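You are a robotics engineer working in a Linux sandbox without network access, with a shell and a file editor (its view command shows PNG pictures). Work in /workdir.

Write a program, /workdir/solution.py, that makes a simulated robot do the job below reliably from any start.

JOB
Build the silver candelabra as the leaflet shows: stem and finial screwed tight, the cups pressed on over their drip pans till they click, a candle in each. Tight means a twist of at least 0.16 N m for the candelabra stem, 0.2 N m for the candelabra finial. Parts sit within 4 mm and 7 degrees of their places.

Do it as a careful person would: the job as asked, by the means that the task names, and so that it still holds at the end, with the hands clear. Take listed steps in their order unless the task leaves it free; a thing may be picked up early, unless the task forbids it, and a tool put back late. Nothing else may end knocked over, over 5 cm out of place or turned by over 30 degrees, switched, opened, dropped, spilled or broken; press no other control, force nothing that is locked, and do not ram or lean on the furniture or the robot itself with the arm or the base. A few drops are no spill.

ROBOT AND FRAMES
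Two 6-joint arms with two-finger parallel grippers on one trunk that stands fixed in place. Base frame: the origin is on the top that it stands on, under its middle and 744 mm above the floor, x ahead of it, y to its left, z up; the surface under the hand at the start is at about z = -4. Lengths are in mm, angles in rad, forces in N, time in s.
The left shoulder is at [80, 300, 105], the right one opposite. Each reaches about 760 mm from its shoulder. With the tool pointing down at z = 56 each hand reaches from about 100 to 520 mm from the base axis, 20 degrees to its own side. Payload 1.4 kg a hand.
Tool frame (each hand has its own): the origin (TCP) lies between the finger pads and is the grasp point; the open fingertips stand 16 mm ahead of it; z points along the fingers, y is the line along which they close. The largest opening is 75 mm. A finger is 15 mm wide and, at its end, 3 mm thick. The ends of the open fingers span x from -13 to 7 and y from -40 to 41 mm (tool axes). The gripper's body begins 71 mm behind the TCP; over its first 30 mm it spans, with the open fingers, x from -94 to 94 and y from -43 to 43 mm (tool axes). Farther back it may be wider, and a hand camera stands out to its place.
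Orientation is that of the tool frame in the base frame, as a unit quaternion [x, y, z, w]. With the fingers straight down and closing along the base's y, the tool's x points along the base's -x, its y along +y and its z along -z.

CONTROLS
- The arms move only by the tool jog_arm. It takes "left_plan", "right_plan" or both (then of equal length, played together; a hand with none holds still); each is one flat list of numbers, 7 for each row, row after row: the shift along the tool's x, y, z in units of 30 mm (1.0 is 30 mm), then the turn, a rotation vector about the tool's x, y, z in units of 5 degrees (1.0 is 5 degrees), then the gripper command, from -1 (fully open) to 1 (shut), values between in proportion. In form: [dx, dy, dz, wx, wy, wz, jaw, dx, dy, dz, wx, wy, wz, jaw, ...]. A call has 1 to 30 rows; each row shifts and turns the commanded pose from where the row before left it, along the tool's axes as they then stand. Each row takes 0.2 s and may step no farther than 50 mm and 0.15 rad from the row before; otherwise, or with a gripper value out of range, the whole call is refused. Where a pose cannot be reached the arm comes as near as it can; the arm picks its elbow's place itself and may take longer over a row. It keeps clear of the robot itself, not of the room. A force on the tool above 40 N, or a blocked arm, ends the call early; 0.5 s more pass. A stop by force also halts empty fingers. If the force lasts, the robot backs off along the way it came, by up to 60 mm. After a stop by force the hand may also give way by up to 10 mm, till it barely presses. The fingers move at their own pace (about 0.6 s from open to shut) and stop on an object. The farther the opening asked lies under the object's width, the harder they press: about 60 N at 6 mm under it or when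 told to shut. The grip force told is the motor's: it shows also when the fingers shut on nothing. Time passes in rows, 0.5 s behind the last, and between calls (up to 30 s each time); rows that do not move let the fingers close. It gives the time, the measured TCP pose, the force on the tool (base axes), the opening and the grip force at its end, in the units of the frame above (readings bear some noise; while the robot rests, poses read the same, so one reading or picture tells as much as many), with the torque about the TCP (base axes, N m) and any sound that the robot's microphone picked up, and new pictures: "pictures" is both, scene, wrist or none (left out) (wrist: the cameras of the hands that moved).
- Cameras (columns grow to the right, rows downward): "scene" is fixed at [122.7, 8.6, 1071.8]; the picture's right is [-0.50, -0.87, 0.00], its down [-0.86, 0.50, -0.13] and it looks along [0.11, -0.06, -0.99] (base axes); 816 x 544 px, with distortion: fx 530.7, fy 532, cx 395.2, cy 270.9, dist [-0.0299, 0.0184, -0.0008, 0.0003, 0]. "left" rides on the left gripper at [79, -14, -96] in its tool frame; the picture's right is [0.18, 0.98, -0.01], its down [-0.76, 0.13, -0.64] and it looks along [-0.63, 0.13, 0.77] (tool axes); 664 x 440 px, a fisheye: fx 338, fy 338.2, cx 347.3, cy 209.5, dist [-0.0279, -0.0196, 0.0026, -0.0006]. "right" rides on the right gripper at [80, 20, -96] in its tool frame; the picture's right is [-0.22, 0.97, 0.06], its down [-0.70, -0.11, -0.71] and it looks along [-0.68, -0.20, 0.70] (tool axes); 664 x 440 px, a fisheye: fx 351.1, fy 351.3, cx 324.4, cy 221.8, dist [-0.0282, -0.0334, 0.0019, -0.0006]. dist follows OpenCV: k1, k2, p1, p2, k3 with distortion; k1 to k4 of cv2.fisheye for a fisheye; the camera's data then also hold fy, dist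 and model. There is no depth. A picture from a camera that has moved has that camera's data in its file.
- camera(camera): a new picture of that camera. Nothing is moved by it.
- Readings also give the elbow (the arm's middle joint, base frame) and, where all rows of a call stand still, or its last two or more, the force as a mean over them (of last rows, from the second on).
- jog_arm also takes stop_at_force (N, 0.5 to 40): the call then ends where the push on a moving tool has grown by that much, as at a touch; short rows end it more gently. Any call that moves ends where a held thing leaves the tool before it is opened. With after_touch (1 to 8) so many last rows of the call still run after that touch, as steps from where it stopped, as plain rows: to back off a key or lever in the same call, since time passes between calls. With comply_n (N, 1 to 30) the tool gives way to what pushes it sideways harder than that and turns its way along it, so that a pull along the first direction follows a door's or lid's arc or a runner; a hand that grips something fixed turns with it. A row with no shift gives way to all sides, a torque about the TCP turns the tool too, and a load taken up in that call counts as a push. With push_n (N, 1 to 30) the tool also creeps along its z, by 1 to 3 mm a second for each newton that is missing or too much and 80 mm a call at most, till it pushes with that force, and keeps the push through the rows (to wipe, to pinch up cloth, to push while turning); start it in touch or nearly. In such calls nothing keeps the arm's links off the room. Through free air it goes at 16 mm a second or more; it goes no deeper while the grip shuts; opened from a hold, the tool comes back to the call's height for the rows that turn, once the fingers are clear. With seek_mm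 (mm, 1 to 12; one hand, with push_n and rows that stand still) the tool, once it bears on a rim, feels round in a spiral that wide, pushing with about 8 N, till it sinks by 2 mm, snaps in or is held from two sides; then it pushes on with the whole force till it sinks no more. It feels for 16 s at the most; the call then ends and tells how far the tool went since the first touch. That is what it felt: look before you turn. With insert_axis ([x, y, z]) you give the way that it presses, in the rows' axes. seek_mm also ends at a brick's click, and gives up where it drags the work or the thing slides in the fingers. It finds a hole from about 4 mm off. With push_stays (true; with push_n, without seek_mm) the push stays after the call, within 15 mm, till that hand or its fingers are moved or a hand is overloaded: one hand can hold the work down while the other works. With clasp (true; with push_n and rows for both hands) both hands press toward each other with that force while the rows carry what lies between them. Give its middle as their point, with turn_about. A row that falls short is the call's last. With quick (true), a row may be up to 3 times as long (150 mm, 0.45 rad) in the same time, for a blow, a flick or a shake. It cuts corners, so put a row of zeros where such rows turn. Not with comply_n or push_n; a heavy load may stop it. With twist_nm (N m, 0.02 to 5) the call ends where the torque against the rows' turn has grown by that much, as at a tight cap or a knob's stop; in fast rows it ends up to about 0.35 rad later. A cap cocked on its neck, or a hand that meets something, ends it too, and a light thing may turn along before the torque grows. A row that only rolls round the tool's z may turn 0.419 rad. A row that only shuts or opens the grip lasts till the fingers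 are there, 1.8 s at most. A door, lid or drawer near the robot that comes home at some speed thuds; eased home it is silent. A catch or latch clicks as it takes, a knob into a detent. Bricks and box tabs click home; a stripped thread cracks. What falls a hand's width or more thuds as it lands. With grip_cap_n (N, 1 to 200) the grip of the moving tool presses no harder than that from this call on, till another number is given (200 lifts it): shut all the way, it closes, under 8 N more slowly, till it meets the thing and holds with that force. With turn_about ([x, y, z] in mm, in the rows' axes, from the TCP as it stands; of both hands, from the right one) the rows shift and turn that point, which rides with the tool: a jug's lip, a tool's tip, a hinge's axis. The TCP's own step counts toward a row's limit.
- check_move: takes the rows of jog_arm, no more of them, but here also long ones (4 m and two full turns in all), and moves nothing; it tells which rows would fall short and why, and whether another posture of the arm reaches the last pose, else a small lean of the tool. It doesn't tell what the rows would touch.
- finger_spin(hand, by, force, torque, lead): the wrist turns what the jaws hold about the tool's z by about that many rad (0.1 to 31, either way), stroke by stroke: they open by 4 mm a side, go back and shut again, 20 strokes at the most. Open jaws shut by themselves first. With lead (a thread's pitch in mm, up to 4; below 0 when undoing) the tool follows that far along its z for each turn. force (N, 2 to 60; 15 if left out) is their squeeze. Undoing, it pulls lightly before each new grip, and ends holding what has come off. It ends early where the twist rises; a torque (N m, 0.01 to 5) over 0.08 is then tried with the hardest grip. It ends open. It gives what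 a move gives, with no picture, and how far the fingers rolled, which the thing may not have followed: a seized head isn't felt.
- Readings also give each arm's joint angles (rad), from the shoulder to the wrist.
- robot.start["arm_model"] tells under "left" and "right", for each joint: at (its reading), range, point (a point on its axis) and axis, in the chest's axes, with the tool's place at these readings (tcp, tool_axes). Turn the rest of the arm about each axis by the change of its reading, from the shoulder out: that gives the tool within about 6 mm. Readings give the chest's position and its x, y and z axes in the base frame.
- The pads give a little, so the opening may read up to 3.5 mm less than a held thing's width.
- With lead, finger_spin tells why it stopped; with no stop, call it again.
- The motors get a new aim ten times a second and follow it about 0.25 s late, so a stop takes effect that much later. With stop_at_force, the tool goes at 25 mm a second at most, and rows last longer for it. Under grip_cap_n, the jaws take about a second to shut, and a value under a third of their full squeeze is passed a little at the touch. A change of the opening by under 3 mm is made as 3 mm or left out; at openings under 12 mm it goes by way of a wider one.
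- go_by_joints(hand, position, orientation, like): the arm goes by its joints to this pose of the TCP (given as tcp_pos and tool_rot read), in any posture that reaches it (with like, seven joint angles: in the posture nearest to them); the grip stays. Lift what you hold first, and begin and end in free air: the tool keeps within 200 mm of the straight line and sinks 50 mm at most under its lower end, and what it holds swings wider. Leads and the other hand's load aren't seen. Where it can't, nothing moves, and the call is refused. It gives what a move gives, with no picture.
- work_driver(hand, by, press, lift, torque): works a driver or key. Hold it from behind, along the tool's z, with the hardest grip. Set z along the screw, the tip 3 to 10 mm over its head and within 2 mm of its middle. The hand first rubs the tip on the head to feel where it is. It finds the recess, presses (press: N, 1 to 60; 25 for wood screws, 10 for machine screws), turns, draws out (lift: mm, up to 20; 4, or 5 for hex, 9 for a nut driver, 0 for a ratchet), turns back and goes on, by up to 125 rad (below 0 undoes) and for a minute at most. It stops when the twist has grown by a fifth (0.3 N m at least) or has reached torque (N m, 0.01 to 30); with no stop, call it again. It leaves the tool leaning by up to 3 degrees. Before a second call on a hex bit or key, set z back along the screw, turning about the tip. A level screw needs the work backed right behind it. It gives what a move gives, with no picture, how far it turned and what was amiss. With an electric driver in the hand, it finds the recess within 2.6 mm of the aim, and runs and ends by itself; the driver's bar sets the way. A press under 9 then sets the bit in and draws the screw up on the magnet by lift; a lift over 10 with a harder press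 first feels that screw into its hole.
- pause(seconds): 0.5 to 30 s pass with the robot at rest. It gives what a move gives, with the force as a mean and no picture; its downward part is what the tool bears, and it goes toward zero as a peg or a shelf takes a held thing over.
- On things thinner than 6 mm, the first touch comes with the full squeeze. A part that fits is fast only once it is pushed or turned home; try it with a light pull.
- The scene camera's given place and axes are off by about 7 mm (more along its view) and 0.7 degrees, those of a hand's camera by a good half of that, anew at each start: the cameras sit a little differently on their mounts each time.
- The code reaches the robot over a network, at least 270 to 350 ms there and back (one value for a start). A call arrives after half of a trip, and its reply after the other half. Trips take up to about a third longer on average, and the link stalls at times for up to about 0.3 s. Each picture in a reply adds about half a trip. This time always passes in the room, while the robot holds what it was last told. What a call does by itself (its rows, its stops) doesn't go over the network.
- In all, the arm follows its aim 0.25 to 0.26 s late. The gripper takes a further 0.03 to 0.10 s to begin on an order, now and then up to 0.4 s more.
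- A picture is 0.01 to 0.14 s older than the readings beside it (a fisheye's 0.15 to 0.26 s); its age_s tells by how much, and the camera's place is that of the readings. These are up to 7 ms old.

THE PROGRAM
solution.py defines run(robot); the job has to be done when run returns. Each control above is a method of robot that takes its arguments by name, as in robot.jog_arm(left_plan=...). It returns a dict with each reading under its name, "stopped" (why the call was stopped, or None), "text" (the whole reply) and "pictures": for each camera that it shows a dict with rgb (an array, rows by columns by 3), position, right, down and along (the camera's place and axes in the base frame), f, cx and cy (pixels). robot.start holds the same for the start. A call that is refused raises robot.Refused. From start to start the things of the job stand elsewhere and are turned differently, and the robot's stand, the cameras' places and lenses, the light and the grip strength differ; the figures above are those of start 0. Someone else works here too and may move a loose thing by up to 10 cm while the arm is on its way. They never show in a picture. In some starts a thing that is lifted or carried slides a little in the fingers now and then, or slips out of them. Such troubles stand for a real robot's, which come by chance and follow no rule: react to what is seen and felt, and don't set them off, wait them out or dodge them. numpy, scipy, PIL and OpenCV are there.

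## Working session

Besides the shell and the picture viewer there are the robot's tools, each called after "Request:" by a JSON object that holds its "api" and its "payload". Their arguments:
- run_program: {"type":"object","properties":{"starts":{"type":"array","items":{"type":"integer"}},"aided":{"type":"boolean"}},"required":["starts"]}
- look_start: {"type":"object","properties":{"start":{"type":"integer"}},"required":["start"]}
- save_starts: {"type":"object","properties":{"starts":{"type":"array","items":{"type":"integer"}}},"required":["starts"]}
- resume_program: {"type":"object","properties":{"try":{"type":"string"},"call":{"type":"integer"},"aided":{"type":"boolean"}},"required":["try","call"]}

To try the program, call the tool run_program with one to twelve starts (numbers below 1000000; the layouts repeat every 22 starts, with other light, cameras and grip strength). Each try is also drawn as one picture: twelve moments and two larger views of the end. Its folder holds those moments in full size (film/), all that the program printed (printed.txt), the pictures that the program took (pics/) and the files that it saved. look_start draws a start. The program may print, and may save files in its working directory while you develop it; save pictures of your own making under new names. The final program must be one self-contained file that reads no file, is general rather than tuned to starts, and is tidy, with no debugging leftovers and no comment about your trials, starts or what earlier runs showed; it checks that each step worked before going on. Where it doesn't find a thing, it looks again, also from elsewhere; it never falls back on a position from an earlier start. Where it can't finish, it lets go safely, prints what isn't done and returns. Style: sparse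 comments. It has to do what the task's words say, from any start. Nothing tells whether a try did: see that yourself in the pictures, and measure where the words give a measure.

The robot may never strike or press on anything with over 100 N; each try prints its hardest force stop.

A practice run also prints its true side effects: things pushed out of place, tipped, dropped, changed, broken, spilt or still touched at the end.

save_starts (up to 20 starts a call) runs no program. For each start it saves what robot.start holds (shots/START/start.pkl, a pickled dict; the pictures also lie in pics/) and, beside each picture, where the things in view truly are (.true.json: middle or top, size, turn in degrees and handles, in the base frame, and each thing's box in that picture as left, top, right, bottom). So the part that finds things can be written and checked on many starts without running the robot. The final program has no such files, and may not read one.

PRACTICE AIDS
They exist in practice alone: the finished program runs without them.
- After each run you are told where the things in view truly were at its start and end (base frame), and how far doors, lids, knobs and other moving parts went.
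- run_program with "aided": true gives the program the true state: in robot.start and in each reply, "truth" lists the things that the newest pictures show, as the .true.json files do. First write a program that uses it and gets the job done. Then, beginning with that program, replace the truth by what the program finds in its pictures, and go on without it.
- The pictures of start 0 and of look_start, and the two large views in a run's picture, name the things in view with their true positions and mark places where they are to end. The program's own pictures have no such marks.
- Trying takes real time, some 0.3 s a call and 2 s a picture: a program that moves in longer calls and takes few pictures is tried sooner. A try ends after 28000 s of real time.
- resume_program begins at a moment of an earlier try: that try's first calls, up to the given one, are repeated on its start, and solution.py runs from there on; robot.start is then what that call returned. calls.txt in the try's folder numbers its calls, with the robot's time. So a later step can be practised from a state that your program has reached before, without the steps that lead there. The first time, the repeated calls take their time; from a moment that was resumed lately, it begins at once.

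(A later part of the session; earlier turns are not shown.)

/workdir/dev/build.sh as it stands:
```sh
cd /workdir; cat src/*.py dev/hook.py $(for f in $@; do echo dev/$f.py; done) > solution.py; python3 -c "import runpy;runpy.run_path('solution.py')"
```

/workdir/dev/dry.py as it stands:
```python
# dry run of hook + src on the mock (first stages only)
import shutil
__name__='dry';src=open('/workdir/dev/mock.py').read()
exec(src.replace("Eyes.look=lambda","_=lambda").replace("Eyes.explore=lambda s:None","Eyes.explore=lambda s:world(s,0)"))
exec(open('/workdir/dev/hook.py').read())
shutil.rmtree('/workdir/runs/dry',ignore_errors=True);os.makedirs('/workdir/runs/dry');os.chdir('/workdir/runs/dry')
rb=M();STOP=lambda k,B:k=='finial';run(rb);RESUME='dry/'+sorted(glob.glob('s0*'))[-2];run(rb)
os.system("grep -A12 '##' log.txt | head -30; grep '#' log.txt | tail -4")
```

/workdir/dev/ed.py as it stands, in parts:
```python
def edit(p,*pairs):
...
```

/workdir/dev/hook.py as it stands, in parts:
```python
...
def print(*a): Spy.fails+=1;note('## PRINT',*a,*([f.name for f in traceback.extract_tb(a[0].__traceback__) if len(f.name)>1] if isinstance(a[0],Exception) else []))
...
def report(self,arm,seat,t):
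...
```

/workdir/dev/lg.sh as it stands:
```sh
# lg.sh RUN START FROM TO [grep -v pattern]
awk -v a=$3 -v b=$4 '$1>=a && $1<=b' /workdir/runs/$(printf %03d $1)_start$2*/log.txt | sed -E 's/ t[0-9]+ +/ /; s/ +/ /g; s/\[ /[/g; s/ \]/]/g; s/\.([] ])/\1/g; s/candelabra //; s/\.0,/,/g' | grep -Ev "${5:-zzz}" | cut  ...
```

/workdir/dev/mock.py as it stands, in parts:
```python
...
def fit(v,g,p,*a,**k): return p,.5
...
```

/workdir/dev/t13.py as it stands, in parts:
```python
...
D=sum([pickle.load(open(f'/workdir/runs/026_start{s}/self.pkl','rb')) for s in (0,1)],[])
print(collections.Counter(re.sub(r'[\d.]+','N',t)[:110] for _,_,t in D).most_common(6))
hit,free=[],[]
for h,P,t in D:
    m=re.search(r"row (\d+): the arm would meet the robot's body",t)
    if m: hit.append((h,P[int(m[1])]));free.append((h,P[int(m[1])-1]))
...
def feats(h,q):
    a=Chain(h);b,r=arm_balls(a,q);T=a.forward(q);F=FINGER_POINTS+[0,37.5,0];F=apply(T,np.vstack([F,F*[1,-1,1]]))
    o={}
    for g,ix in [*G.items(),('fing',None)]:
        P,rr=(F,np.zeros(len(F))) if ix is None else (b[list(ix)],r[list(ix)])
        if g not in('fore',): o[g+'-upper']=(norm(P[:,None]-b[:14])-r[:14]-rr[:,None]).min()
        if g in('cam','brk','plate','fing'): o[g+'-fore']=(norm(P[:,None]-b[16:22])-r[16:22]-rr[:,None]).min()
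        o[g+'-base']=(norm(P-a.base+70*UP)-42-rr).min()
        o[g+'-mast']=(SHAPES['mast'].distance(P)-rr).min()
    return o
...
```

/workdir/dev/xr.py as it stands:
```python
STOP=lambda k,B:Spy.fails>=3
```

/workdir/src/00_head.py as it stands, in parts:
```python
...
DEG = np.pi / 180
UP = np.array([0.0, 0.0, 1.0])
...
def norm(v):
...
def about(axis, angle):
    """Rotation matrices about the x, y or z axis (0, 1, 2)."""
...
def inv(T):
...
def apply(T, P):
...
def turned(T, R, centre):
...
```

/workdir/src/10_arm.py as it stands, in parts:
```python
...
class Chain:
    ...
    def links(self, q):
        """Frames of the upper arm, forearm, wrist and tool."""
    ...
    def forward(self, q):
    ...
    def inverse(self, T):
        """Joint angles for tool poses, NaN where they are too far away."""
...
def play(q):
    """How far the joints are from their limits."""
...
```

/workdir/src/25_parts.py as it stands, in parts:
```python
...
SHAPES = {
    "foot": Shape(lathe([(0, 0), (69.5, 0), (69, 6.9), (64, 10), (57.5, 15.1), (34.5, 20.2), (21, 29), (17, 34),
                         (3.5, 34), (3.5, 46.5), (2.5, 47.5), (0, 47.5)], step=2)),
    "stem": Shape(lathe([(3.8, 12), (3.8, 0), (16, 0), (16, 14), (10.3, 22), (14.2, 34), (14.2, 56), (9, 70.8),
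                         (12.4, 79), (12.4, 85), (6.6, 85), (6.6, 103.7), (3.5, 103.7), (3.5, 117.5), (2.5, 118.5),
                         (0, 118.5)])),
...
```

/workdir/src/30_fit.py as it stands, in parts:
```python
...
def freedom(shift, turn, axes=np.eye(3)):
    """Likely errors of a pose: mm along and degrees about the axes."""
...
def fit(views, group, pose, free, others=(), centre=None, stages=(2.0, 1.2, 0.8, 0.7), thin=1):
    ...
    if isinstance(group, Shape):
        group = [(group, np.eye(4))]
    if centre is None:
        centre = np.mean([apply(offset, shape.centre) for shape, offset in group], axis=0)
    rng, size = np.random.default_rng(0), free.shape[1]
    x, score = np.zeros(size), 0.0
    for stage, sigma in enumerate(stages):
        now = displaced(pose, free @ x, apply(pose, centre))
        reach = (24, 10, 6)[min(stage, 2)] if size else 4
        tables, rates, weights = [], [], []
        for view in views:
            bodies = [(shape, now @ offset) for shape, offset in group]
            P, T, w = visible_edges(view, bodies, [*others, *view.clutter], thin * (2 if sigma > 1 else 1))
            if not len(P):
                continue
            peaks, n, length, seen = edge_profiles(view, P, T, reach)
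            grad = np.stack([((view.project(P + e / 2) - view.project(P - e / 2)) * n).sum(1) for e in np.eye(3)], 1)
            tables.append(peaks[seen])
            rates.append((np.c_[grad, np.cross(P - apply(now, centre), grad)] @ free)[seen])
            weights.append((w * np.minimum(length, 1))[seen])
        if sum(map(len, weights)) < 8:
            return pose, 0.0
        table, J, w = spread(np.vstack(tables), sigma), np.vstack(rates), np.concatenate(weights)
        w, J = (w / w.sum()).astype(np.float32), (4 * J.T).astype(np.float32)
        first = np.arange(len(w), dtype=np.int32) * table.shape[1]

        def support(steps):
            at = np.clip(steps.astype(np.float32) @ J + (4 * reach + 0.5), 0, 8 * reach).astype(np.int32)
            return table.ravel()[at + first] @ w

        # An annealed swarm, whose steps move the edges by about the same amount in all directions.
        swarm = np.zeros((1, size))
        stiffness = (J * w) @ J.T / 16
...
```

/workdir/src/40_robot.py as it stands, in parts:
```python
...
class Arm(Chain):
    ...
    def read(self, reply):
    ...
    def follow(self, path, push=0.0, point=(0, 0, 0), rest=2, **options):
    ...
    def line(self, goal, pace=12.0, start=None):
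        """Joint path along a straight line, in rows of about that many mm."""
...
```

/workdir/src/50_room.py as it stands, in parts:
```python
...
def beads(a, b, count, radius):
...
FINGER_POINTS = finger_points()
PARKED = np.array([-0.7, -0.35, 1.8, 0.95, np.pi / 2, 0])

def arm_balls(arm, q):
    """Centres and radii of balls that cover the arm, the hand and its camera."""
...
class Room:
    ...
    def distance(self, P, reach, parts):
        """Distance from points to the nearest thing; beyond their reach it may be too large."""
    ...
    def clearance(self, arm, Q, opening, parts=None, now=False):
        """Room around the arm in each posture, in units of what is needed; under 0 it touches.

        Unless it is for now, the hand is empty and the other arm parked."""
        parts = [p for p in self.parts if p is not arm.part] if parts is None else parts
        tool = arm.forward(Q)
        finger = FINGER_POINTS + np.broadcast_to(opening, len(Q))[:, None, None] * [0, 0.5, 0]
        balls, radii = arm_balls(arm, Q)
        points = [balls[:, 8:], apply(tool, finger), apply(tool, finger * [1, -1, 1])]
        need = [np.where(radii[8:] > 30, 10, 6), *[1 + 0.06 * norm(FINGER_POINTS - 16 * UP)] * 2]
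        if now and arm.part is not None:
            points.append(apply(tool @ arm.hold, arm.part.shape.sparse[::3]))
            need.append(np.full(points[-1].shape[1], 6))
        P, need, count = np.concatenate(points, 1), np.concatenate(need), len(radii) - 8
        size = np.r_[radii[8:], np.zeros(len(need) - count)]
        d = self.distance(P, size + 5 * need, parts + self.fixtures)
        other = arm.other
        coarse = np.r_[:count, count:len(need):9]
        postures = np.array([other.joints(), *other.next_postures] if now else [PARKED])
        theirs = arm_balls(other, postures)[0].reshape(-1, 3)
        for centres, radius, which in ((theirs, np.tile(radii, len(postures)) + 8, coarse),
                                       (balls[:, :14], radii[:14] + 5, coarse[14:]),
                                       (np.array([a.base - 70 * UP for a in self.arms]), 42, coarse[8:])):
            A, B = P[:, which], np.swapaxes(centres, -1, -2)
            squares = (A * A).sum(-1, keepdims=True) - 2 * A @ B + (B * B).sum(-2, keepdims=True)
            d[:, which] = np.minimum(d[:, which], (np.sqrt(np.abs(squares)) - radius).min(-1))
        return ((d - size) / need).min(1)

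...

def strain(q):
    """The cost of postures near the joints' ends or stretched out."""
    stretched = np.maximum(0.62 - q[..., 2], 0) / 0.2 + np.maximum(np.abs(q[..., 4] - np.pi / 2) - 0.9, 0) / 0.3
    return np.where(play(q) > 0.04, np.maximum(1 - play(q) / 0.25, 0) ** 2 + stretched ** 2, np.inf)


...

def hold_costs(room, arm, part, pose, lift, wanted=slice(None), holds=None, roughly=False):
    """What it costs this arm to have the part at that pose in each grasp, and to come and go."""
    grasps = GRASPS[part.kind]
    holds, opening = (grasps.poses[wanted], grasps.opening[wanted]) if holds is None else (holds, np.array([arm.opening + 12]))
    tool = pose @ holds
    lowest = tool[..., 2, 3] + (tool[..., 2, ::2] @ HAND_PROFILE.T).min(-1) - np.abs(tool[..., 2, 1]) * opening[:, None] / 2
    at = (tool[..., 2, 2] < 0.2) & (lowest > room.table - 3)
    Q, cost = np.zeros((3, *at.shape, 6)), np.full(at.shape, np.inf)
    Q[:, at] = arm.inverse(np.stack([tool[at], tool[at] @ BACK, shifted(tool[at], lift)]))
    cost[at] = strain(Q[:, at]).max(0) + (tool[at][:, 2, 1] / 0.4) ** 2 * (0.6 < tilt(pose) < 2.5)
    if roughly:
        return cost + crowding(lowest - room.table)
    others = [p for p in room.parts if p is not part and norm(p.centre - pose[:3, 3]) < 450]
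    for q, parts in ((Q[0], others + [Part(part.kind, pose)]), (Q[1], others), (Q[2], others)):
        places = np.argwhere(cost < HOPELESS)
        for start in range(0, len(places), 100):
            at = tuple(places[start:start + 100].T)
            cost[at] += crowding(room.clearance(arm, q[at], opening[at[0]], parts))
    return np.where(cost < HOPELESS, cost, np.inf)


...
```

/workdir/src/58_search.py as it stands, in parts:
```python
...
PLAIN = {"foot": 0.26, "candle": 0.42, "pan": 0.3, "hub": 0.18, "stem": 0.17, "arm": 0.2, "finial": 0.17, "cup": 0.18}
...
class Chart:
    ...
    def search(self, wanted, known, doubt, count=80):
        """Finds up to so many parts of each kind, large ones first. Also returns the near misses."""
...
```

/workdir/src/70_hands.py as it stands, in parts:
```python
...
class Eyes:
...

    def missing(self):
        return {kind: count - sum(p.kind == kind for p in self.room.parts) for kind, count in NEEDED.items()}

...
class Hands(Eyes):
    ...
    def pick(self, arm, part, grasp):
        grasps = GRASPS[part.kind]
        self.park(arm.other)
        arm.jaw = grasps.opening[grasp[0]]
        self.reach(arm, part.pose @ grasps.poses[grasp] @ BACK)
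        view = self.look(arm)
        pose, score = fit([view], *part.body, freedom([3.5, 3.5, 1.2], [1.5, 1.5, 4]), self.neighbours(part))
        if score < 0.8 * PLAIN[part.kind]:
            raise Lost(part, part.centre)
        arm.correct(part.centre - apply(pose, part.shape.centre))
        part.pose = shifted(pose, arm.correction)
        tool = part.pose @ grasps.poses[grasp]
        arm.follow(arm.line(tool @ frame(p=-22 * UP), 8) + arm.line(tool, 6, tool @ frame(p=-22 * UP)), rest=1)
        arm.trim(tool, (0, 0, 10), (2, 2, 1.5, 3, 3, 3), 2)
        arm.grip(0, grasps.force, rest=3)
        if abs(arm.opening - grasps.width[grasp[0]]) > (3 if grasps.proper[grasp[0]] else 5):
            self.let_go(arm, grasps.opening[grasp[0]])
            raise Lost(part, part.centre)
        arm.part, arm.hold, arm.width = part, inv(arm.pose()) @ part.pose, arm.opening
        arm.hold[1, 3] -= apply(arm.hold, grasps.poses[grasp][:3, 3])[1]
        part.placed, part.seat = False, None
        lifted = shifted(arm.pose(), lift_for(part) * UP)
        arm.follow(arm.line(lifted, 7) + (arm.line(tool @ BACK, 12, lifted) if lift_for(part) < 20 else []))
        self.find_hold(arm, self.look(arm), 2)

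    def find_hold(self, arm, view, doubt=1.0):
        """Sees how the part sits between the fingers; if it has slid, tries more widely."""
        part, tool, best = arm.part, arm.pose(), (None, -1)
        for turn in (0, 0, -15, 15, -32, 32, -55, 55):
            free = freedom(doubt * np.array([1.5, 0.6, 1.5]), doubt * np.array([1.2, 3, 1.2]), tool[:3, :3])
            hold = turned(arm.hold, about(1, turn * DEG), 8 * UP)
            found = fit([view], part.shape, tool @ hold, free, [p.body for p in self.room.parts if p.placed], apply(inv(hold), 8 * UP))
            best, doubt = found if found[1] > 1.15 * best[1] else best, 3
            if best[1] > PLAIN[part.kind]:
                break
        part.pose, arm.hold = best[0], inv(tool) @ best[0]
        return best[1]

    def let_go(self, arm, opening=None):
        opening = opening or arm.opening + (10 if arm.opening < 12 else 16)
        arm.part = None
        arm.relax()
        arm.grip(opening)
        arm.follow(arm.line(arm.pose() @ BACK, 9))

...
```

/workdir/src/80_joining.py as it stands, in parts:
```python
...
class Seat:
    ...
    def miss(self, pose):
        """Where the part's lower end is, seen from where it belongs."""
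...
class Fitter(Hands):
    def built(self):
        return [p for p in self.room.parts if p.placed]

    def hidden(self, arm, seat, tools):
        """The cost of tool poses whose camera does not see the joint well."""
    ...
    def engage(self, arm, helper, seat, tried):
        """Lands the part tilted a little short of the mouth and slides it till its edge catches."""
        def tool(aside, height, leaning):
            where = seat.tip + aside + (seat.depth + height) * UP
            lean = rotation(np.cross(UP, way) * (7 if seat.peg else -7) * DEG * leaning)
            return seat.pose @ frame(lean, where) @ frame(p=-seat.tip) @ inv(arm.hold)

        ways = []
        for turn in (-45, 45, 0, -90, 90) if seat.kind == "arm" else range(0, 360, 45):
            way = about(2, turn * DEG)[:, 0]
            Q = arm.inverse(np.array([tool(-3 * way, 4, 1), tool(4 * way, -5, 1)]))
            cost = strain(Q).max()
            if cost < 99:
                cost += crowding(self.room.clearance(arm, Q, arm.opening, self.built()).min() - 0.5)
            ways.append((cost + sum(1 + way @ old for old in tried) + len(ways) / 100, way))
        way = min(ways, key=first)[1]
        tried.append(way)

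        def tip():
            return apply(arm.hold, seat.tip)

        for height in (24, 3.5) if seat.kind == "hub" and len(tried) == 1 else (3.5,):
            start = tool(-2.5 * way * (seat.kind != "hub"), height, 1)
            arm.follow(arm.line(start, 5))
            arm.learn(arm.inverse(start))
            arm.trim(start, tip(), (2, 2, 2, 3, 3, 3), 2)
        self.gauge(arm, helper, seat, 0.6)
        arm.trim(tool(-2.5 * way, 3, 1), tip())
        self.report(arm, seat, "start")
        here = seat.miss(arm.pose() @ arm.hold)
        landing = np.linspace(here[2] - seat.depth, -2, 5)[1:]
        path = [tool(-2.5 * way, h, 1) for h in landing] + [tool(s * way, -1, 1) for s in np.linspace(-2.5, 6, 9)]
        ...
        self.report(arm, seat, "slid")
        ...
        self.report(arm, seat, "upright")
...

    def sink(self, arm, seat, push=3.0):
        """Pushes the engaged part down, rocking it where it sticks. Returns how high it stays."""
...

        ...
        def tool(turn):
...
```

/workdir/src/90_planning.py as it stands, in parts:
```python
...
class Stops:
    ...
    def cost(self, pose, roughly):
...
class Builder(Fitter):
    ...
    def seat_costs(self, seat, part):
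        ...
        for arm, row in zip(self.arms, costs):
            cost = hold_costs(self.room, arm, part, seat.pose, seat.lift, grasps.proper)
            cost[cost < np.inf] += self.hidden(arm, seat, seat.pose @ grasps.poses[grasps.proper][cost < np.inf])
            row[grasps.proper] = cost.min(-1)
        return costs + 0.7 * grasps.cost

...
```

```bash
cd /workdir; export OMP_NUM_THREADS=1; cat > /tmp/a.py <<'E'
__name__='x';exec(open('/workdir/dev/t13.py').read().replace("print(coll","0 and print(coll"))
n=0
for h,P,t in D:
    m=re.search(r"row (\d+): the arm would meet the robot's body",t)
    if m:
        q=P[int(m[1])];f=feats(h,q);k=min(f,key=f.get)
        if f[k]>28 and n<12: n+=1;print(h[0],q,Chain(h).forward(q)[:3,3].round(),k,round(f[k]),t[26:150].replace("the arm would meet the robot's body",''))
n=0
for h,q in free:
    f=feats(h,q);k=min(f,key=f.get)
    if f[k]<-22 and n<8: n+=1;a=Chain(h);print('free',h[0],q,a.forward(q)[:3,3].round(),k,round(f[k]),a.links(q)[2][:3,3].round())
E
python3 /tmp/a.py
```

```text
277 943
r [ 1.4   0.5   2.17  1.26  1.6  -0.75] [ 114. -189.    0.] j5-mast 32 t: row 24, 25, 26, 27, 28, 29, 30 (row 24: ; short by 12.0 mm and 0.052 rad; no clear pos
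l [-0.97 -0.71  2.68  0.83  0.86 -1.16] [212. 384.  46.] cam-upper 44 : row 26, 27, 28, 29, 30 (row 26: ; short by 5.0 mm and 0.017 rad; no clear posture reach
r [0.2  0.63 2.51 1.27 0.61 0.53] [ 110. -138.   64.] fing-base 30 t: row 19, 20, 21, 22, 23, 24, 25, 26, 27, 28, 29, 30 (row 19: ; short by 10.0 mm and 0.0
r [ 0.3   0.5   2.29  1.3   1.01 -1.32] [ 127. -224.   -1.] fing-base 41 t: row 18, 19, 20, 21, 22, 23, 24, 25, 26, 27, 28, 29, 30 (row 18: ; short by 7.0 mm and 
r [ 1.5  -0.74  2.62  0.98  1.84  1.62] [  73. -136.   47.] fing-upper 36 t: row 27, 28, 29, 30 (row 27: ; short by 6.0 mm and 0.017 rad; no clear posture reaches 
l [-0.54  0.04  2.62  0.87  2.48 -0.66] [ 76. 481.  49.] cam-upper 36 : row 29, 30 (row 29: ; short by 6.0 mm and 0.035 rad; no clear posture reaches the last 
l [-1.2  -0.67  2.72  0.33  1.4  -0.34] [158. 516.  49.] cam-upper 41 : row 26, 27, 28, 29, 30 (row 26: ; short by 7.0 mm and 0.017 rad; no clear posture reach
r [ 0.52 -0.18  2.6   0.99  0.94  1.32] [  98. -126.   46.] fing-base 37 t: row 28, 29, 30 (row 28: ; short by 4.0 mm and 0.017 rad; no clear posture reaches the 
r [-0.9   0.68  2.28  1.39  0.89 -1.57] [ 162. -315.   -2.] fing-base 42 t: row 27, 28, 29, 30 (row 27: ; short by 12.0 mm and 0.052 rad; no clear posture reaches
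r [-0.47  0.25  2.32  1.26  1.66 -1.12] [ 127. -395.   18.] fing-base 31 t: row 17, 18, 19, 20, 21, 22, 23, 24, 25, 26, 27, 28, 29, 30 (row 17: ; short by 9.0 mm 
r [ 0.76  0.37  2.15  1.45  1.25 -0.91] [ 127. -210.   43.] fing-upper 46 t: row 26, 27, 28, 29, 30 (row 26: ; short by 5.0 mm and 0.017 rad; no clear posture reac
l [ 1.14 -0.16  2.4   1.12  1.12  0.37] [ 31. 155.  59.] cam-upper 42 : row 20, 21, 22, 23, 24, 25, 26, 27, 28, 29, 30 (row 20: ; short by 9.0 mm and 0.035 rad
free l [ 1.59 -0.11  2.25 -0.11  0.97 -1.96] [ -10. -145.  195.] barrel-mast -23 [ 55.  71. 285.]
free l [ 1.64  0.11  1.97  0.5   1.95 -0.56] [117. -81.  94.] fore-mast -25 [ 40.   9. 300.]
free r [ 1.59 -0.26  1.71  0.49  1.74  1.14] [ 43. 109. 348.] brk-mast -29 [  57. -114.  451.]
free r [ 1.79 -0.24  2.21  1.4   1.61  0.09] [  38. -193.   97.] j5-mast -24 [ 14. -99. 321.]
free r [ 1.63  0.21  2.08 -0.27  1.88 -1.05] [120. 193. 129.] fore-mast -22 [ 44.  -1. 245.]
free r [ 1.33 -0.44  2.28  1.01  0.97  2.  ] [ -9. -45. 161.] fing-mast -27 [  97. -145.  337.]
free l [ 1.85 -0.18  2.4  -0.59  2.55 -1.76] [121. -68. 264.] barrel-mast -51 [  3. 103. 264.]
free r [ 1.53 -0.14  1.96  1.03  1.39  0.02] [ 41. -37. 123.] fing-mast -24 [ 70. -64. 364.]
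```

```bash
cd /workdir; export OMP_NUM_THREADS=1; grep -n '"plate"\|"mast"' src/5*.py | cut -c1-200; python3 - <<'E'
s=open('/workdir/dev/t13.py').read()
s=s.replace("        o[g+'-mast']=(SHAPES['mast'].distance(P)-rr).min()","        o[g+'-slab']=(SHAPES['plate'].distance(P-a.base*[1,1,0])-rr).min()").replace("print(coll","0 and print(coll")
open('/workdir/dev/t13.py','w').write(s)
E
python3 dev/t13.py | grep -v 'hit n 0'
```

```text
src/50_room.py:49:        self.arms, self.parts, self.fixtures, self.rng = arms, [], [Part("mast", np.eye(4))], np.random.default_rng(1)
src/56_ground.py:120:        self.fixtures = self.trays + self.mats + [Part("plate", frame(p=[60, y, table])) for y in (-300, 300)]
src/56_ground.py:121:        self.fixtures.append(Part("mast", frame(p=table * UP)))
277 943
fore-slab     free min [49. 50. 52. 56.] hit n 1 [93. 93. 93. 93.]
j5-slab       free min [-16.   9.  11.  19.] hit n 2 [-20.  -7.   6.   9.]
barrel-upper  free min [10. 13. 15. 15.] hit n 3 [ 6.  9. 11. 11.]
barrel-slab   free min [-9. -8.  8.  9.] hit n 2 [-14. -13. -13. -13.]
cam-upper     free min [-6. -6. -6. -5.] hit n 52 [-7.  4. 13. 84.]
cam-fore      free min [57. 59. 61. 61.] hit n 1 [65. 65. 65. 65.]
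cam-base      free min [-4.  0. 11. 15.] hit n 3 [-9. -6.  3.  5.]
cam-slab      free min [-15. -14. -12. -10.] hit n 13 [-18.   1.  20.  21.]
brk-fore      free min [54. 54. 55. 55.] hit n 37 [ 61.  89.  98. 100.]
brk-slab      free min [-10.  -3.  -1.   1.] hit n 1 [-16. -16. -16. -16.]
plate-upper   free min [ 6. 10. 11. 12.] hit n 4 [ 6.  9. 16. 19.]
plate-fore    free min [87. 87. 87. 87.] hit n 3 [87. 88. 96. 98.]
plate-slab    free min [-11.   0.   2.   2.] hit n 3 [-11.   0.   9.  11.]
fing-upper    free min [3. 3. 5. 5.] hit n 54 [ 3.  9. 17. 28.]
fing-base     free min [0. 2. 2. 5.] hit n 6 [-3.  3. 21. 22.]
fing-slab     free min [-11. -11. -10. -10.] hit n 92 [-10.   3.  27.  55.]
```

```bash
cd /workdir; export OMP_NUM_THREADS=1; cat > /tmp/a.py <<'E'
__name__='x';exec(open('/workdir/dev/t13.py').read())
from scipy.spatial.distance import cdist
g=np.stack(np.meshgrid(np.arange(-100,141,15),np.arange(-450,451,15),np.r_[-20,0,20,40,60,100,150,200,250,300,350,400],indexing='ij'),-1).reshape(-1,3).astype(float)
def F(h,q):
    a=Chain(h);b,r=arm_balls(a,q);T=a.forward(q);Fp=FINGER_POINTS[::2]+[0,37.5,0];Fp=apply(T,np.vstack([Fp,Fp*[1,-1,1]]))
    return np.float32(np.minimum((cdist(g,b[16:])-r[16:]).min(1),cdist(g,Fp).min(1)))
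hh=[x for x in hit if min(v for k,v in feats(*x).items() if 'upper' in k)>18]
H=np.array([F(*x) for x in hh]);Fr=np.array([F(*x) for x in free]);Rm=np.sort(Fr,0)[3];Rm[Rm>90]=0
C=H<Rm+8;left=np.ones(len(H),bool);print(len(hh))
for _ in range(22):
    s=C[left].sum(0);i=s.argmax();print(g[i],Rm[i].round(),s.max());left&=~C[:,i]
print(left.sum())
E
python3 /tmp/a.py
```

```text
277 943
150
[-25.   0.  60.] 53.0 23
[  80. -195.   60.] 15.0 17
[  95. -405.   60.] 6.0 15
[110. 210.  60.] 6.0 13
[-70.   0. 150.] 64.0 12
[ 50. 375.  20.] 43.0 11
[125. 390.  40.] 5.0 9
[ 80. 165.  40.] 4.0 8
[ 140. -240.   60.] 3.0 7
[ 50. -15.  60.] 8.0 6
[-100.  -60.  350.] 75.0 5
[  20. -330.    0.] 84.0 5
[  35. -165.  200.] -14.0 4
[  5.  75. 150.] 3.0 3
[ 80.   0. 150.] -12.0 3
[140. 270.   0.] 20.0 3
[-100.  -60.  250.] 63.0 2
[  95. -330.  350.] -22.0 2
[-100. -210.  100.] 83.0 1
[-100.  105.   20.] 87.0 1
[-100. -450.  -20.] 0.0 0
[-100. -450.  -20.] 0.0 0
0
```

```bash
cd /workdir; export OMP_NUM_THREADS=1; cat > /tmp/a.py <<'E'
__name__='x';exec(open('/workdir/dev/t13.py').read())
def pts(h,q):
    a=Chain(h);b,r=arm_balls(a,q);T=a.forward(q);Fp=FINGER_POINTS+[0,37.5,0];Fp=apply(T,np.vstack([Fp,Fp*[1,-1,1]]))
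    return np.vstack([b[16:],Fp]),np.r_[r[16:],np.zeros(len(Fp))]
hh=[x for x in hit if min(v for k,v in feats(*x).items() if 'upper' in k)>16]
PH=np.array([pts(*x)[0] for x in hh]);PF=np.array([pts(*x)[0] for x in free]);r=pts(*hh[0])[1]
def cap(P,x,y,L,z): return (np.sqrt((P[...,0]-x)**2+np.maximum(np.abs(np.abs(P[...,1])-y)-L,0)**2+(P[...,2]-z)**2)-r).min(1)
def box(P,x,y,hx,hy,z): 
    d=np.stack([np.abs(P[...,0]-x)-hx,np.abs(np.abs(P[...,1])-y)-hy,P[...,2]-z],-1);return (norm(np.maximum(d,0))+np.minimum(d.max(-1),0)-r).min(1)
near=cap(PH,60,300,100,20)<cap(PH,-30,0,0,100)-40
print(near.sum())
o=[]
for a in itertools.product((60,),(300,),(0,20,42,55),(60,80,100,114,125),(0,20,40,50)):
    h,f=box(PH[near],*a),box(PF,*a);R=np.percentile(h,92);o.append(((f<R).sum(),a,R.round(),h.max().round()))
print(*sorted(o)[:4],sep='\n')
o=[]
for a in itertools.product((-80,-60,-40,-20,0),(0,),(0,30),(0,30,60),(0,60,150,300,600)):
    h,f=box(PH[~near],*a),box(PF,*a);R=np.percentile(h,80);o.append(((f<R).sum(),a,R.round(),h.max().round()))
print(*sorted(o)[:3],sep='\n')
m=lambda P:(SHAPES['mast'].distance(P)-r).min(1)
print(np.sort(m(PH[~near])).round()[-25:]);print(np.sort(np.minimum(m(PH[~near]),box(PH[~near],-20,0,0,0,60)-70)).round()[-15:])
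E
python3 /tmp/a.py
```

```text
277 943
94
(np.int64(89), (60, 300, 0, 80, 40), np.float64(39.0), np.float64(70.0))
(np.int64(98), (60, 300, 0, 60, 20), np.float64(57.0), np.float64(76.0))
(np.int64(100), (60, 300, 20, 100, 50), np.float64(16.0), np.float64(48.0))
(np.int64(102), (60, 300, 20, 100, 40), np.float64(20.0), np.float64(51.0))
(np.int64(76), (-20, 0, 30, 0, 150), np.float64(35.0), np.float64(187.0))
(np.int64(76), (0, 0, 0, 0, 150), np.float64(41.0), np.float64(198.0))
(np.int64(82), (-40, 0, 30, 0, 150), np.float64(48.0), np.float64(186.0))
[-10. -10.  -9.  -9.  -7.  -6.  -5.  -4.  -3.  -3.  -2.  -1.  -0.   1.   2.   2.   4.   4.   6.   6.   6.   9.   9.  18.  24.]
[-12. -11. -11. -11. -11.  -9.  -9.  -8.  -6.  -6.  -1.   0.   1.   4.   4.]
```

```bash
cd /workdir; sh dev/lg.sh 25 8 812 835 'anchor . host6'; R=runs/025_start8; ls $R | grep -E 'f08[123].*gauge'
```

```text
814 start [-0.3 3.4 21.9] tilt [7.5 -0.2 1.3] F [-1.1 -0.9 -1]
815 slid [-0.8 -5.4 16] tilt [6.7 0.4 -0.3] F [5.4 2.2 1.2]
816 upright [-0.2 -5.9 11.8] tilt [0.1 -0.4 0.1] F [-2.2 -0.8 1]
822 find_hold r arm 0.22 [-0.7 -0.2 0.6] [-1.4 1.1 -1.9]
822 anchor r host3 0.21 [-0.3 -0 2] [-0.1 0.2 -0.2]
822 anchor l host3 0.23 [0.1 -0 0.3] [-0.3 0.2 -0.1]
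822 gauge rl arm 0.25 [3.2 1.5 -0.6] [-0.7 -0.1 -4.9]
822 T arm [373, -191, 159.0] yaw -68.0 tilt 4 d [6.7 0.5 -3.6]
827 start [-0.4 -2.6 23.1] tilt [-8.5 -0.9 0.2] F [1.4 0.5 -0.7]
828 slid [-0.1 5.6 18.9] tilt [-7.2 0.4 -0.1] F [-1.6 0.3 -1.5]
829 upright [0.4 4.9 9.5] tilt [-1 0.5 -0.3] F [2.5 1.7 0.8]
830 sink 0 [-0.2 3 0.9] tilt [-0.5 -0.3 0.5] F [-2.1 0.7 4.1]
831 sink 0 [0.9 3.8 1.2] tilt [0.7 0.1 -0.1] F [-0.2 0.6 4.2]
833 find_hold r arm 0.33 [1.5 0.2 0] [2.5 -3.8 0]
833 anchor r host3 0.25 [0.2 -0.5 -0.2] [-0.1 0.1 0]
833 anchor l host3 0.24 [0.3 -0.1 0.2] [-0.2 0.2 -0.2]
833 gauge rl arm 0.34 [2 1.7 0.8] [1.9 -2.3 -1.7]
833 T arm [382, -187, 145.0] yaw -67.0 tilt 12 d [6.4 0.4 -3.6]
833 seen [-0.7 11.1 3.3] tilt [8.1 1.2 -1.7] F [0 0.4 3.4]
f0821_gauge_arm.jpg
f0822_gauge_arm.jpg
f0832_gauge_arm.jpg
f0833_gauge_arm.jpg
f0836_gauge_arm.jpg
f0837_gauge_arm.jpg
```

```bash
cd /workdir; export OMP_NUM_THREADS=1; cat dev/ed.py; cat > /tmp/e.py <<'E'
exec(open('/workdir/dev/ed.py').read())
edit('30',
"""        w, J = (w / w.sum()).astype(np.float32), (4 * J.T).astype(np.float32)""",
"""        w, J = np.float32(w / max(w.sum(), 60 / spacing)), np.float32(4 * J.T)""",
"""        reach = (24, 10, 6)[min(stage, 2)] if size else 4
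""","""        reach, spacing = (24, 10, 6)[min(stage, 2)] if size else 4, thin * (2 if sigma > 1 else 1)
""",
"thin * (2 if sigma > 1 else 1))\n            if not","spacing)\n            if not",
"""        first = np.arange(len(w)""","""        starts = np.arange(len(w)""","[at + first]","[at + starts]")
edit('50',
"""PARKED = np""","""STAND = np.vstack([beads((60, y - 80, 30), (60, y + 80, 30), 5, 45) for y in (-300, 300)] + [(-20, 0, 60, 70)])
PARKED = np""",
"""(balls[:, :14], radii[:14] + 5, coarse[14:]),
                                       (np.array([a.base - 70 * UP for a in self.arms]), 42, coarse[8:])):""",
"""(balls[:, :14], radii[:14] + 8, coarse[14:]), (STAND[:, :3], STAND[:, 3], coarse[8:])):""",
"""def strain(q):""","""def strain(q, margin=0.0):""",
"""    return np.where(play(q) > 0.04, np.maximum(1 - play(q) / 0.25, 0) ** 2 + stretched ** 2, np.inf)""",
"""    cramped = np.maximum(0.25 + margin - play(q), 0) / (0.25 - margin)
    return np.where(play(q) > 0.04, cramped ** 2 + stretched ** 2, np.inf)""",
"""holds=None, roughly=False):
    \"\"\"What""","""holds=None, roughly=False, margin=0.0):
    \"\"\"What""",
"strain(Q[:, at]).max(0)","strain(Q[:, at], margin).max(0)")
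edit('70',
"""        if abs(arm.opening - grasps.width[grasp[0]]) > (3 if grasps.proper[grasp[0]] else 5):""",
"""        if not 0.85 * grasps.width[grasp[0]] - 2 < arm.opening < grasps.width[grasp[0]] + 5:""",
('''        part, tool, best = arm.part, arm.pose(), (None, -1)''','    def let_go'),
'''        part, tool = arm.part, arm.pose()
        part.pose, best = tool @ arm.hold, 0.6 * PLAIN[part.kind]
        for turn in (0, 0, -15, 15, -32, 32, -55, 55):
            free = freedom(doubt * np.array([1.5, 0.6, 1.5]), doubt * np.array([1.2, 3, 1.2]), tool[:3, :3])
            hold = turned(arm.hold, about(1, turn * DEG), 8 * UP)
            pose, score = fit([view], part.shape, tool @ hold, free, [p.body for p in self.built()], apply(inv(hold), 8 * UP))
            if score > best:
                part.pose = pose
            if score > max(best, PLAIN[part.kind]):
                break
            best, doubt = max(best, 1.15 * score, 0.9 * PLAIN[part.kind]), 3
        arm.hold = inv(tool) @ part.pose

''',
"""    def missing(self):""","""    def built(self):
        return [p for p in self.room.parts if p.placed]

    def missing(self):""")
edit('80',
"""    def built(self):
        return [p for p in self.room.parts if p.placed]

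""","",
('''        here = seat.miss(arm.pose() @ arm.hold)
        landing''','    def sink'),
'''        for depth in (2, 4, 6):
            go([tool(-2.5 * way, h, 1) for h in np.linspace(here()[2], -depth, 5)[1:]], [0, 0, 0.5, 1.2])
            if here()[2] < 0.7:
                break
        self.report(arm, seat, "landed")
        for steps in ((-2.5, -1.5, -0.5, 0.5, 1.5), (2.5, 3.5), (4.5, 5.5), (6.5, 7.5)):
            if here()[2] < -3.5 or here() @ way > 1 + len(tried) / 2:
                break
            go([tool(s * way, 1 - depth, 1) for s in steps], 1.8)
            self.report(arm, seat, "slid")
        aside, height = here() * [1, 1, 0], here()[2]
        aside *= min(1, 3 / norm(aside))
        go([tool(aside + 2 * (1 - t) * way, height - 1 - 3 * t, 1 - t) for t in np.linspace(0, 1, 7)[1:]], 2)
        self.report(arm, seat, "upright")
        if here()[2] < -2.8 and norm(here()[:2]) < 9:
            return True
        arm.follow(arm.line(tool(here() * [1, 1, 0], 6, 0), 4), rest=0)
        return False

''',
'''        def tip():
            return apply(arm.hold, seat.tip)

''','',
'''        ways = []
''','''        def tip():
            return apply(arm.hold, seat.tip)

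        def here():
            return seat.miss(arm.pose() @ arm.hold) - seat.depth * UP

        def go(path, push):
            arm.follow(arm.inverse(np.array(path)), push, tip(), rest=1)

        ways = []
''')
edit('90',"seat.lift, grasps.proper)","seat.lift, grasps.proper, margin=0.09)",
"row[grasps.proper] = cost.min(-1)","row[grasps.proper] = (cost + cost ** 2 / 4).min(-1)")
E
python3 /tmp/e.py; echo "STOP=lambda k,B:Spy.fails>=5" > dev/xr.py; sh dev/build.sh xr; (python3 dev/mock.py 0 & python3 dev/mock.py 8; wait) | cut -c1-220 | tail -8
```

```text
def edit(p,*pairs):
    import glob
    p=glob.glob('/workdir/src/%s*'%p)[0] if '/' not in p else '/workdir/'+p;s=open(p).read()
    for a,b in zip(pairs[::2],pairs[1::2]):
        if isinstance(a,tuple): i=s.index(a[0]);j=s.index(a[1],i) if a[1] else len(s);s=s[:i]+b+s[j:]
        else: assert a in s,(p,a);s=s.replace(a,b)
    open(p,'w').write(s)
0 cpu98 t1112 stL r155 huR fiR_ fiR l125 arL arL arL_ arR arL^ arR paR paL paR paR cuR cuR cuL cuR caR caR caL caR
8 cpu135 t1180 cuR_ stL r170 huR fiR_ fiR r135 arL arR^[2,4] arL arR arL paR paR paR paL cuL cuR_ cuR cuR_ cuR cuR_ cuR caR caR caR caR
```

```bash
cd /workdir; export OMP_NUM_THREADS=1; python3 dev/dry.py 2>&1 | tail -3 | cut -c1-200; free -m | head -2
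```

```text
113 t220 # end real 27 busy 0 cpu 27 mem 211
91 t223 ## CRASH (moved[:, :3, :3] @ T[:3, :3].T)] / 1e-5
91 t223 # end real 27 busy 0 cpu 27 mem 211
               total        used        free      shared  buff/cache   available
Mem:            3984         333        3496          13         384        3651
```

Request:
{"api": "run_program", "payload": {"starts": [0,2,3,11,14,15], "aided": true}}

```text
start 0: the program ran to its end; ended at 1955 s after 815 calls; force stops 0; side effects: none; picture: runs/027_start0/film.png
truly, at the start (base frame, mm): candelabra foot middle [420.0, -33.0, 19.0], turned -105.0 degrees; candelabra hub middle [129.0, -17.0, 7.0], turned -159.0 degrees; candelabra arm middle [308.0, 127.0, 9.0], turned 5.0 degrees; drip pan middle [222.0, -205.0, 17.0], turned 53.0 degrees; red candle middle [224.0, -328.0, 51.0], turned 178.0 degrees; candelabra arm middle [220.0, 199.0, 11.0], turned -106.0 degrees; drip pan middle [302.0, -203.0, 17.0], turned 6.0 degrees; red candle middle [307.0, -355.0, 51.0], turned -177.0 degrees; candelabra arm middle [297.0, 265.0, 15.0], turned -109.0 degrees; drip pan middle [382.0, -200.0, 17.0], turned -7.0 degrees; red candle middle [387.0, -352.0, 51.0], turned 108.0 degrees; candelabra arm middle [617.0, 263.0, 5.0], turned -153.0 degrees; drip pan middle [462.0, -197.0, 17.0], turned 87.0 degrees; red candle middle [467.0, -349.0, 51.0], turned -44.0 degrees; candelabra stem middle [441.0, 84.0, 11.0], turned -153.0 degrees; candelabra finial middle [156.0, 282.0, 9.0], turned 59.0 degrees
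truly, at the end (base frame, mm): candelabra foot middle [419.0, -42.0, 19.0], turned -116.0 degrees; candelabra hub middle [419.0, -42.0, 126.0], turned 146.0 degrees; candelabra arm middle [469.0, -76.0, 146.0], turned -34.0 degrees; drip pan middle [222.0, -205.0, 17.0], turned 53.0 degrees; red candle middle [224.0, -328.0, 51.0], turned 178.0 degrees; candelabra arm middle [450.0, 91.0, 5.0], turned -179.0 degrees; drip pan middle [302.0, -203.0, 17.0], turned 6.0 degrees; red candle middle [307.0, -355.0, 51.0], turned -177.0 degrees; candelabra arm middle [453.0, 9.0, 146.0], turned 56.0 degrees; drip pan middle [382.0, -200.0, 17.0], turned -7.0 degrees; red candle middle [387.0, -352.0, 51.0], turned 108.0 degrees; candelabra arm middle [385.0, -92.0, 146.0], turned -124.0 degrees; drip pan middle [462.0, -197.0, 17.0], turned 87.0 degrees; red candle middle [467.0, -349.0, 51.0], turned -44.0 degrees; candelabra stem middle [419.0, -42.0, 89.0], turned 57.0 degrees; candelabra finial middle [419.0, -42.0, 171.0], turned -166.0 degrees

start 2: the program ran to its end; ended at 2428 s after 1050 calls; force stops 0; side effects: none; picture: runs/027_start2/film.png
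truly, at the start (base frame, mm): candelabra foot middle [341.0, -127.0, 20.0], turned -135.0 degrees; candelabra hub middle [148.0, 60.0, 8.0], turned -74.0 degrees; candelabra arm middle [277.0, 154.0, 14.0], turned 143.0 degrees; drip pan middle [234.0, -304.0, 18.0], turned -83.0 degrees; red candle middle [252.0, -455.0, 52.0], turned 89.0 degrees; candelabra arm middle [533.0, 193.0, 10.0], turned 96.0 degrees; drip pan middle [313.0, -295.0, 18.0], turned -10.0 degrees; red candle middle [332.0, -446.0, 52.0], turned 67.0 degrees; candelabra arm middle [352.0, 106.0, 14.0], turned -141.0 degrees; drip pan middle [393.0, -285.0, 18.0], turned -83.0 degrees; red candle middle [411.0, -436.0, 52.0], turned 5.0 degrees; candelabra arm middle [474.0, 171.0, 14.0], turned -80.0 degrees; drip pan middle [472.0, -275.0, 18.0], turned -71.0 degrees; red candle middle [490.0, -426.0, 52.0], turned 94.0 degrees; candelabra stem middle [174.0, -152.0, 11.0], turned -159.0 degrees; candelabra finial middle [414.0, 155.0, 18.0], turned -174.0 degrees
truly, at the end (base frame, mm): candelabra foot middle [340.0, -128.0, 20.0], turned -139.0 degrees; candelabra hub middle [340.0, -129.0, 127.0], turned -136.0 degrees; candelabra arm middle [384.0, -86.0, 147.0], turned 44.0 degrees; drip pan middle [409.0, -61.0, 165.0], turned -112.0 degrees; red candle middle [252.0, -455.0, 52.0], turned 89.0 degrees; candelabra arm middle [298.0, -85.0, 147.0], turned 134.0 degrees; drip pan middle [269.0, -195.0, 165.0], turned 4.0 degrees; red candle middle [332.0, -446.0, 52.0], turned 67.0 degrees; candelabra arm middle [382.0, -173.0, 147.0], turned -46.0 degrees; drip pan middle [406.0, -199.0, 165.0], turned -68.0 degrees; red candle middle [411.0, -436.0, 52.0], turned 5.0 degrees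; candelabra arm middle [296.0, -171.0, 147.0], turned -136.0 degrees; drip pan middle [272.0, -58.0, 165.0], turned 65.0 degrees; red candle middle [490.0, -426.0, 52.0], turned 94.0 degrees; candelabra stem middle [340.0, -128.0, 91.0], turned 166.0 degrees; candelabra finial middle [340.0, -128.0, 172.0], turned -122.0 degrees

start 3: the program ran to its end; ended at 2328 s after 988 calls; force stops 0; side effects: none; picture: runs/027_start3/film.png
truly, at the start (base frame, mm): candelabra foot middle [268.0, -2.0, 22.0], turned 109.0 degrees; candelabra hub middle [216.0, 180.0, 16.0], turned -72.0 degrees; candelabra arm middle [243.0, 272.0, 13.0], turned -15.0 degrees; drip pan middle [183.0, -246.0, 20.0], turned 85.0 degrees; red candle middle [183.0, -398.0, 53.0], turned 148.0 degrees; candelabra arm middle [570.0, 180.0, 11.0], turned 75.0 degrees; drip pan middle [263.0, -246.0, 20.0], turned -118.0 degrees; red candle middle [263.0, -398.0, 53.0], turned -168.0 degrees; candelabra arm middle [504.0, 21.0, 7.0], turned 115.0 degrees; drip pan middle [343.0, -246.0, 20.0], turned -125.0 degrees; red candle middle [343.0, -398.0, 53.0], turned -35.0 degrees; candelabra arm middle [436.0, 183.0, 15.0], turned -176.0 degrees; drip pan middle [423.0, -246.0, 20.0], turned 137.0 degrees; red candle middle [423.0, -398.0, 53.0], turned -166.0 degrees; candelabra stem middle [604.0, 303.0, 15.0], turned 36.0 degrees; candelabra finial middle [465.0, -110.0, 12.0], turned 3.0 degrees
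truly, at the end (base frame, mm): candelabra foot middle [248.0, -17.0, 22.0], turned 121.0 degrees; candelabra hub middle [248.0, -17.0, 128.0], turned -119.0 degrees; candelabra arm middle [218.0, -70.0, 148.0], turned -119.0 degrees; drip pan middle [183.0, -246.0, 20.0], turned 85.0 degrees; red candle middle [182.0, -398.0, 53.0], turned 148.0 degrees; candelabra arm middle [195.0, 13.0, 148.0], turned 151.0 degrees; drip pan middle [263.0, -246.0, 20.0], turned -118.0 degrees; red candle middle [262.0, -398.0, 53.0], turned -168.0 degrees; candelabra arm middle [301.0, -47.0, 148.0], turned -29.0 degrees; drip pan middle [343.0, -246.0, 20.0], turned -125.0 degrees; red candle middle [342.0, -398.0, 53.0], turned -35.0 degrees; candelabra arm middle [278.0, 36.0, 148.0], turned 61.0 degrees; drip pan middle [163.0, 30.0, 166.0], turned -75.0 degrees; red candle middle [422.0, -398.0, 53.0], turned -166.0 degrees; candelabra stem middle [248.0, -17.0, 92.0], turned 114.0 degrees; candelabra finial middle [248.0, -17.0, 173.0], turned -171.0 degrees

start 11: the program ran to its end; ended at 1990 s after 822 calls; force stops 0; side effects: none; picture: runs/027_start11/film.png
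truly, at the start (base frame, mm): candelabra foot middle [370.0, -104.0, 19.0], turned 98.0 degrees; candelabra hub middle [253.0, -135.0, 7.0], turned 56.0 degrees; candelabra arm middle [174.0, 59.0, 7.0], turned -106.0 degrees; drip pan middle [191.0, -273.0, 17.0], turned -106.0 degrees; red candle middle [168.0, -423.0, 51.0], turned 37.0 degrees; candelabra arm middle [554.0, 165.0, 8.0], turned -34.0 degrees; drip pan middle [270.0, -285.0, 17.0], turned -64.0 degrees; red candle middle [247.0, -435.0, 51.0], turned -75.0 degrees; candelabra arm middle [204.0, 197.0, 8.0], turned 148.0 degrees; drip pan middle [350.0, -297.0, 17.0], turned -154.0 degrees; red candle middle [333.0, -421.0, 51.0], turned 96.0 degrees; candelabra arm middle [420.0, 70.0, 12.0], turned 36.0 degrees; drip pan middle [429.0, -310.0, 17.0], turned -99.0 degrees; red candle middle [405.0, -460.0, 51.0], turned -173.0 degrees; candelabra stem middle [501.0, 16.0, 14.0], turned -136.0 degrees; candelabra finial middle [293.0, 352.0, 17.0], turned 97.0 degrees
truly, at the end (base frame, mm): candelabra foot middle [370.0, -106.0, 19.0], turned 95.0 degrees; candelabra hub middle [370.0, -106.0, 126.0], turned 17.0 degrees; candelabra arm middle [351.0, -48.0, 146.0], turned 107.0 degrees; drip pan middle [191.0, -273.0, 17.0], turned -106.0 degrees; red candle middle [168.0, -423.0, 51.0], turned 37.0 degrees; candelabra arm middle [312.0, -125.0, 146.0], turned -163.0 degrees; drip pan middle [226.0, -14.0, 1.0], turned -67.0 degrees; red candle middle [247.0, -435.0, 51.0], turned -75.0 degrees; candelabra arm middle [428.0, -88.0, 146.0], turned 17.0 degrees; drip pan middle [398.0, -199.0, 164.0], turned -155.0 degrees; red candle middle [333.0, -421.0, 51.0], turned 96.0 degrees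; candelabra arm middle [388.0, -165.0, 146.0], turned -73.0 degrees; drip pan middle [462.0, -77.0, 164.0], turned -83.0 degrees; red candle middle [405.0, -460.0, 51.0], turned -173.0 degrees; candelabra stem middle [370.0, -106.0, 89.0], turned 39.0 degrees; candelabra finial middle [370.0, -106.0, 171.0], turned 99.0 degrees

start 14: the program ran to its end; ended at 6366 s after 3132 calls; force stops 0; side effects: none; picture: runs/027_start14/film.png
truly, at the start (base frame, mm): candelabra foot middle [368.0, 77.0, 19.0], turned -101.0 degrees; candelabra hub middle [589.0, 394.0, 6.0], turned 46.0 degrees; candelabra arm middle [277.0, 271.0, 9.0], turned 91.0 degrees; drip pan middle [217.0, -57.0, 17.0], turned 28.0 degrees; red candle middle [186.0, -206.0, 50.0], turned -71.0 degrees; candelabra arm middle [163.0, 291.0, 4.0], turned -69.0 degrees; drip pan middle [295.0, -73.0, 17.0], turned 135.0 degrees; red candle middle [264.0, -222.0, 50.0], turned 106.0 degrees; candelabra arm middle [183.0, 516.0, 4.0], turned -145.0 degrees; drip pan middle [373.0, -89.0, 17.0], turned -112.0 degrees; red candle middle [355.0, -211.0, 50.0], turned -47.0 degrees; candelabra arm middle [400.0, 355.0, 12.0], turned -145.0 degrees; drip pan middle [452.0, -105.0, 17.0], turned -122.0 degrees; red candle middle [421.0, -254.0, 50.0], turned -14.0 degrees; candelabra stem middle [342.0, 221.0, 11.0], turned 149.0 degrees; candelabra finial middle [291.0, 194.0, 9.0], turned -38.0 degrees
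truly, at the end (base frame, mm): candelabra foot middle [360.0, 74.0, 19.0], turned -111.0 degrees; candelabra hub middle [360.0, 75.0, 125.0], turned -113.0 degrees; candelabra arm middle [337.0, 19.0, 145.0], turned -113.0 degrees; drip pan middle [497.0, 12.0, 1.0], turned -179.0 degrees; red candle middle [186.0, -205.0, 50.0], turned -71.0 degrees; candelabra arm middle [304.0, 98.0, 145.0], turned 157.0 degrees; drip pan middle [172.0, 94.0, 1.0], turned -80.0 degrees; red candle middle [264.0, -222.0, 50.0], turned 106.0 degrees; candelabra arm middle [384.0, 131.0, 145.0], turned 67.0 degrees; drip pan middle [449.0, 37.0, 163.0], turned -136.0 degrees; red candle middle [355.0, -211.0, 50.0], turned -47.0 degrees; candelabra arm middle [416.0, 51.0, 145.0], turned -23.0 degrees; drip pan middle [270.0, 112.0, 163.0], turned -85.0 degrees; red candle middle [421.0, -254.0, 50.0], turned -14.0 degrees; candelabra stem middle [360.0, 74.0, 89.0], turned 64.0 degrees; candelabra finial middle [360.0, 74.0, 170.0], turned 127.0 degrees

start 15: the program ran to its end; ended at 1599 s after 644 calls; force stops 0; side effects: none; picture: runs/027_start15/film.png
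truly, at the start (base frame, mm): candelabra foot middle [368.0, -191.0, 16.0], turned 140.0 degrees; candelabra hub middle [402.0, -33.0, 7.0], turned 164.0 degrees; candelabra arm middle [235.0, 160.0, 12.0], turned -179.0 degrees; drip pan middle [252.0, -373.0, 14.0], turned -154.0 degrees; red candle middle [261.0, -524.0, 47.0], turned 39.0 degrees; candelabra arm middle [212.0, 21.0, 8.0], turned 107.0 degrees; drip pan middle [331.0, -368.0, 14.0], turned -71.0 degrees; red candle middle [341.0, -520.0, 47.0], turned -55.0 degrees; candelabra arm middle [439.0, 167.0, 11.0], turned -166.0 degrees; drip pan middle [411.0, -363.0, 14.0], turned 77.0 degrees; red candle middle [421.0, -515.0, 47.0], turned 122.0 degrees; candelabra arm middle [435.0, 207.0, 32.0], turned 6.0 degrees; drip pan middle [491.0, -358.0, 14.0], turned -155.0 degrees; red candle middle [496.0, -482.0, 47.0], turned 102.0 degrees; candelabra stem middle [88.0, 89.0, 7.0], turned -174.0 degrees; candelabra finial middle [561.0, 121.0, 6.0], turned 57.0 degrees
truly, at the end (base frame, mm): candelabra foot middle [422.0, -168.0, 16.0], turned 124.0 degrees; candelabra hub middle [422.0, -168.0, 123.0], turned -151.0 degrees; candelabra arm middle [502.0, 572.0, 5.0], turned 114.0 degrees; drip pan middle [252.0, -373.0, 14.0], turned -154.0 degrees; red candle middle [261.0, -524.0, 47.0], turned 39.0 degrees; candelabra arm middle [369.0, -198.0, 142.0], turned -151.0 degrees; drip pan middle [331.0, -368.0, 14.0], turned -71.0 degrees; red candle middle [341.0, -520.0, 47.0], turned -55.0 degrees; candelabra arm middle [315.0, 94.0, 11.0], turned -162.0 degrees; drip pan middle [411.0, -363.0, 14.0], turned 77.0 degrees; red candle middle [421.0, -515.0, 47.0], turned 122.0 degrees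; candelabra arm middle [304.0, 136.0, 32.0], turned 9.0 degrees; drip pan middle [491.0, -358.0, 14.0], turned -155.0 degrees; red candle middle [496.0, -482.0, 47.0], turned 102.0 degrees; candelabra stem middle [422.0, -168.0, 86.0], turned 132.0 degrees; candelabra finial middle [422.0, -168.0, 167.0], turned 56.0 degrees
```

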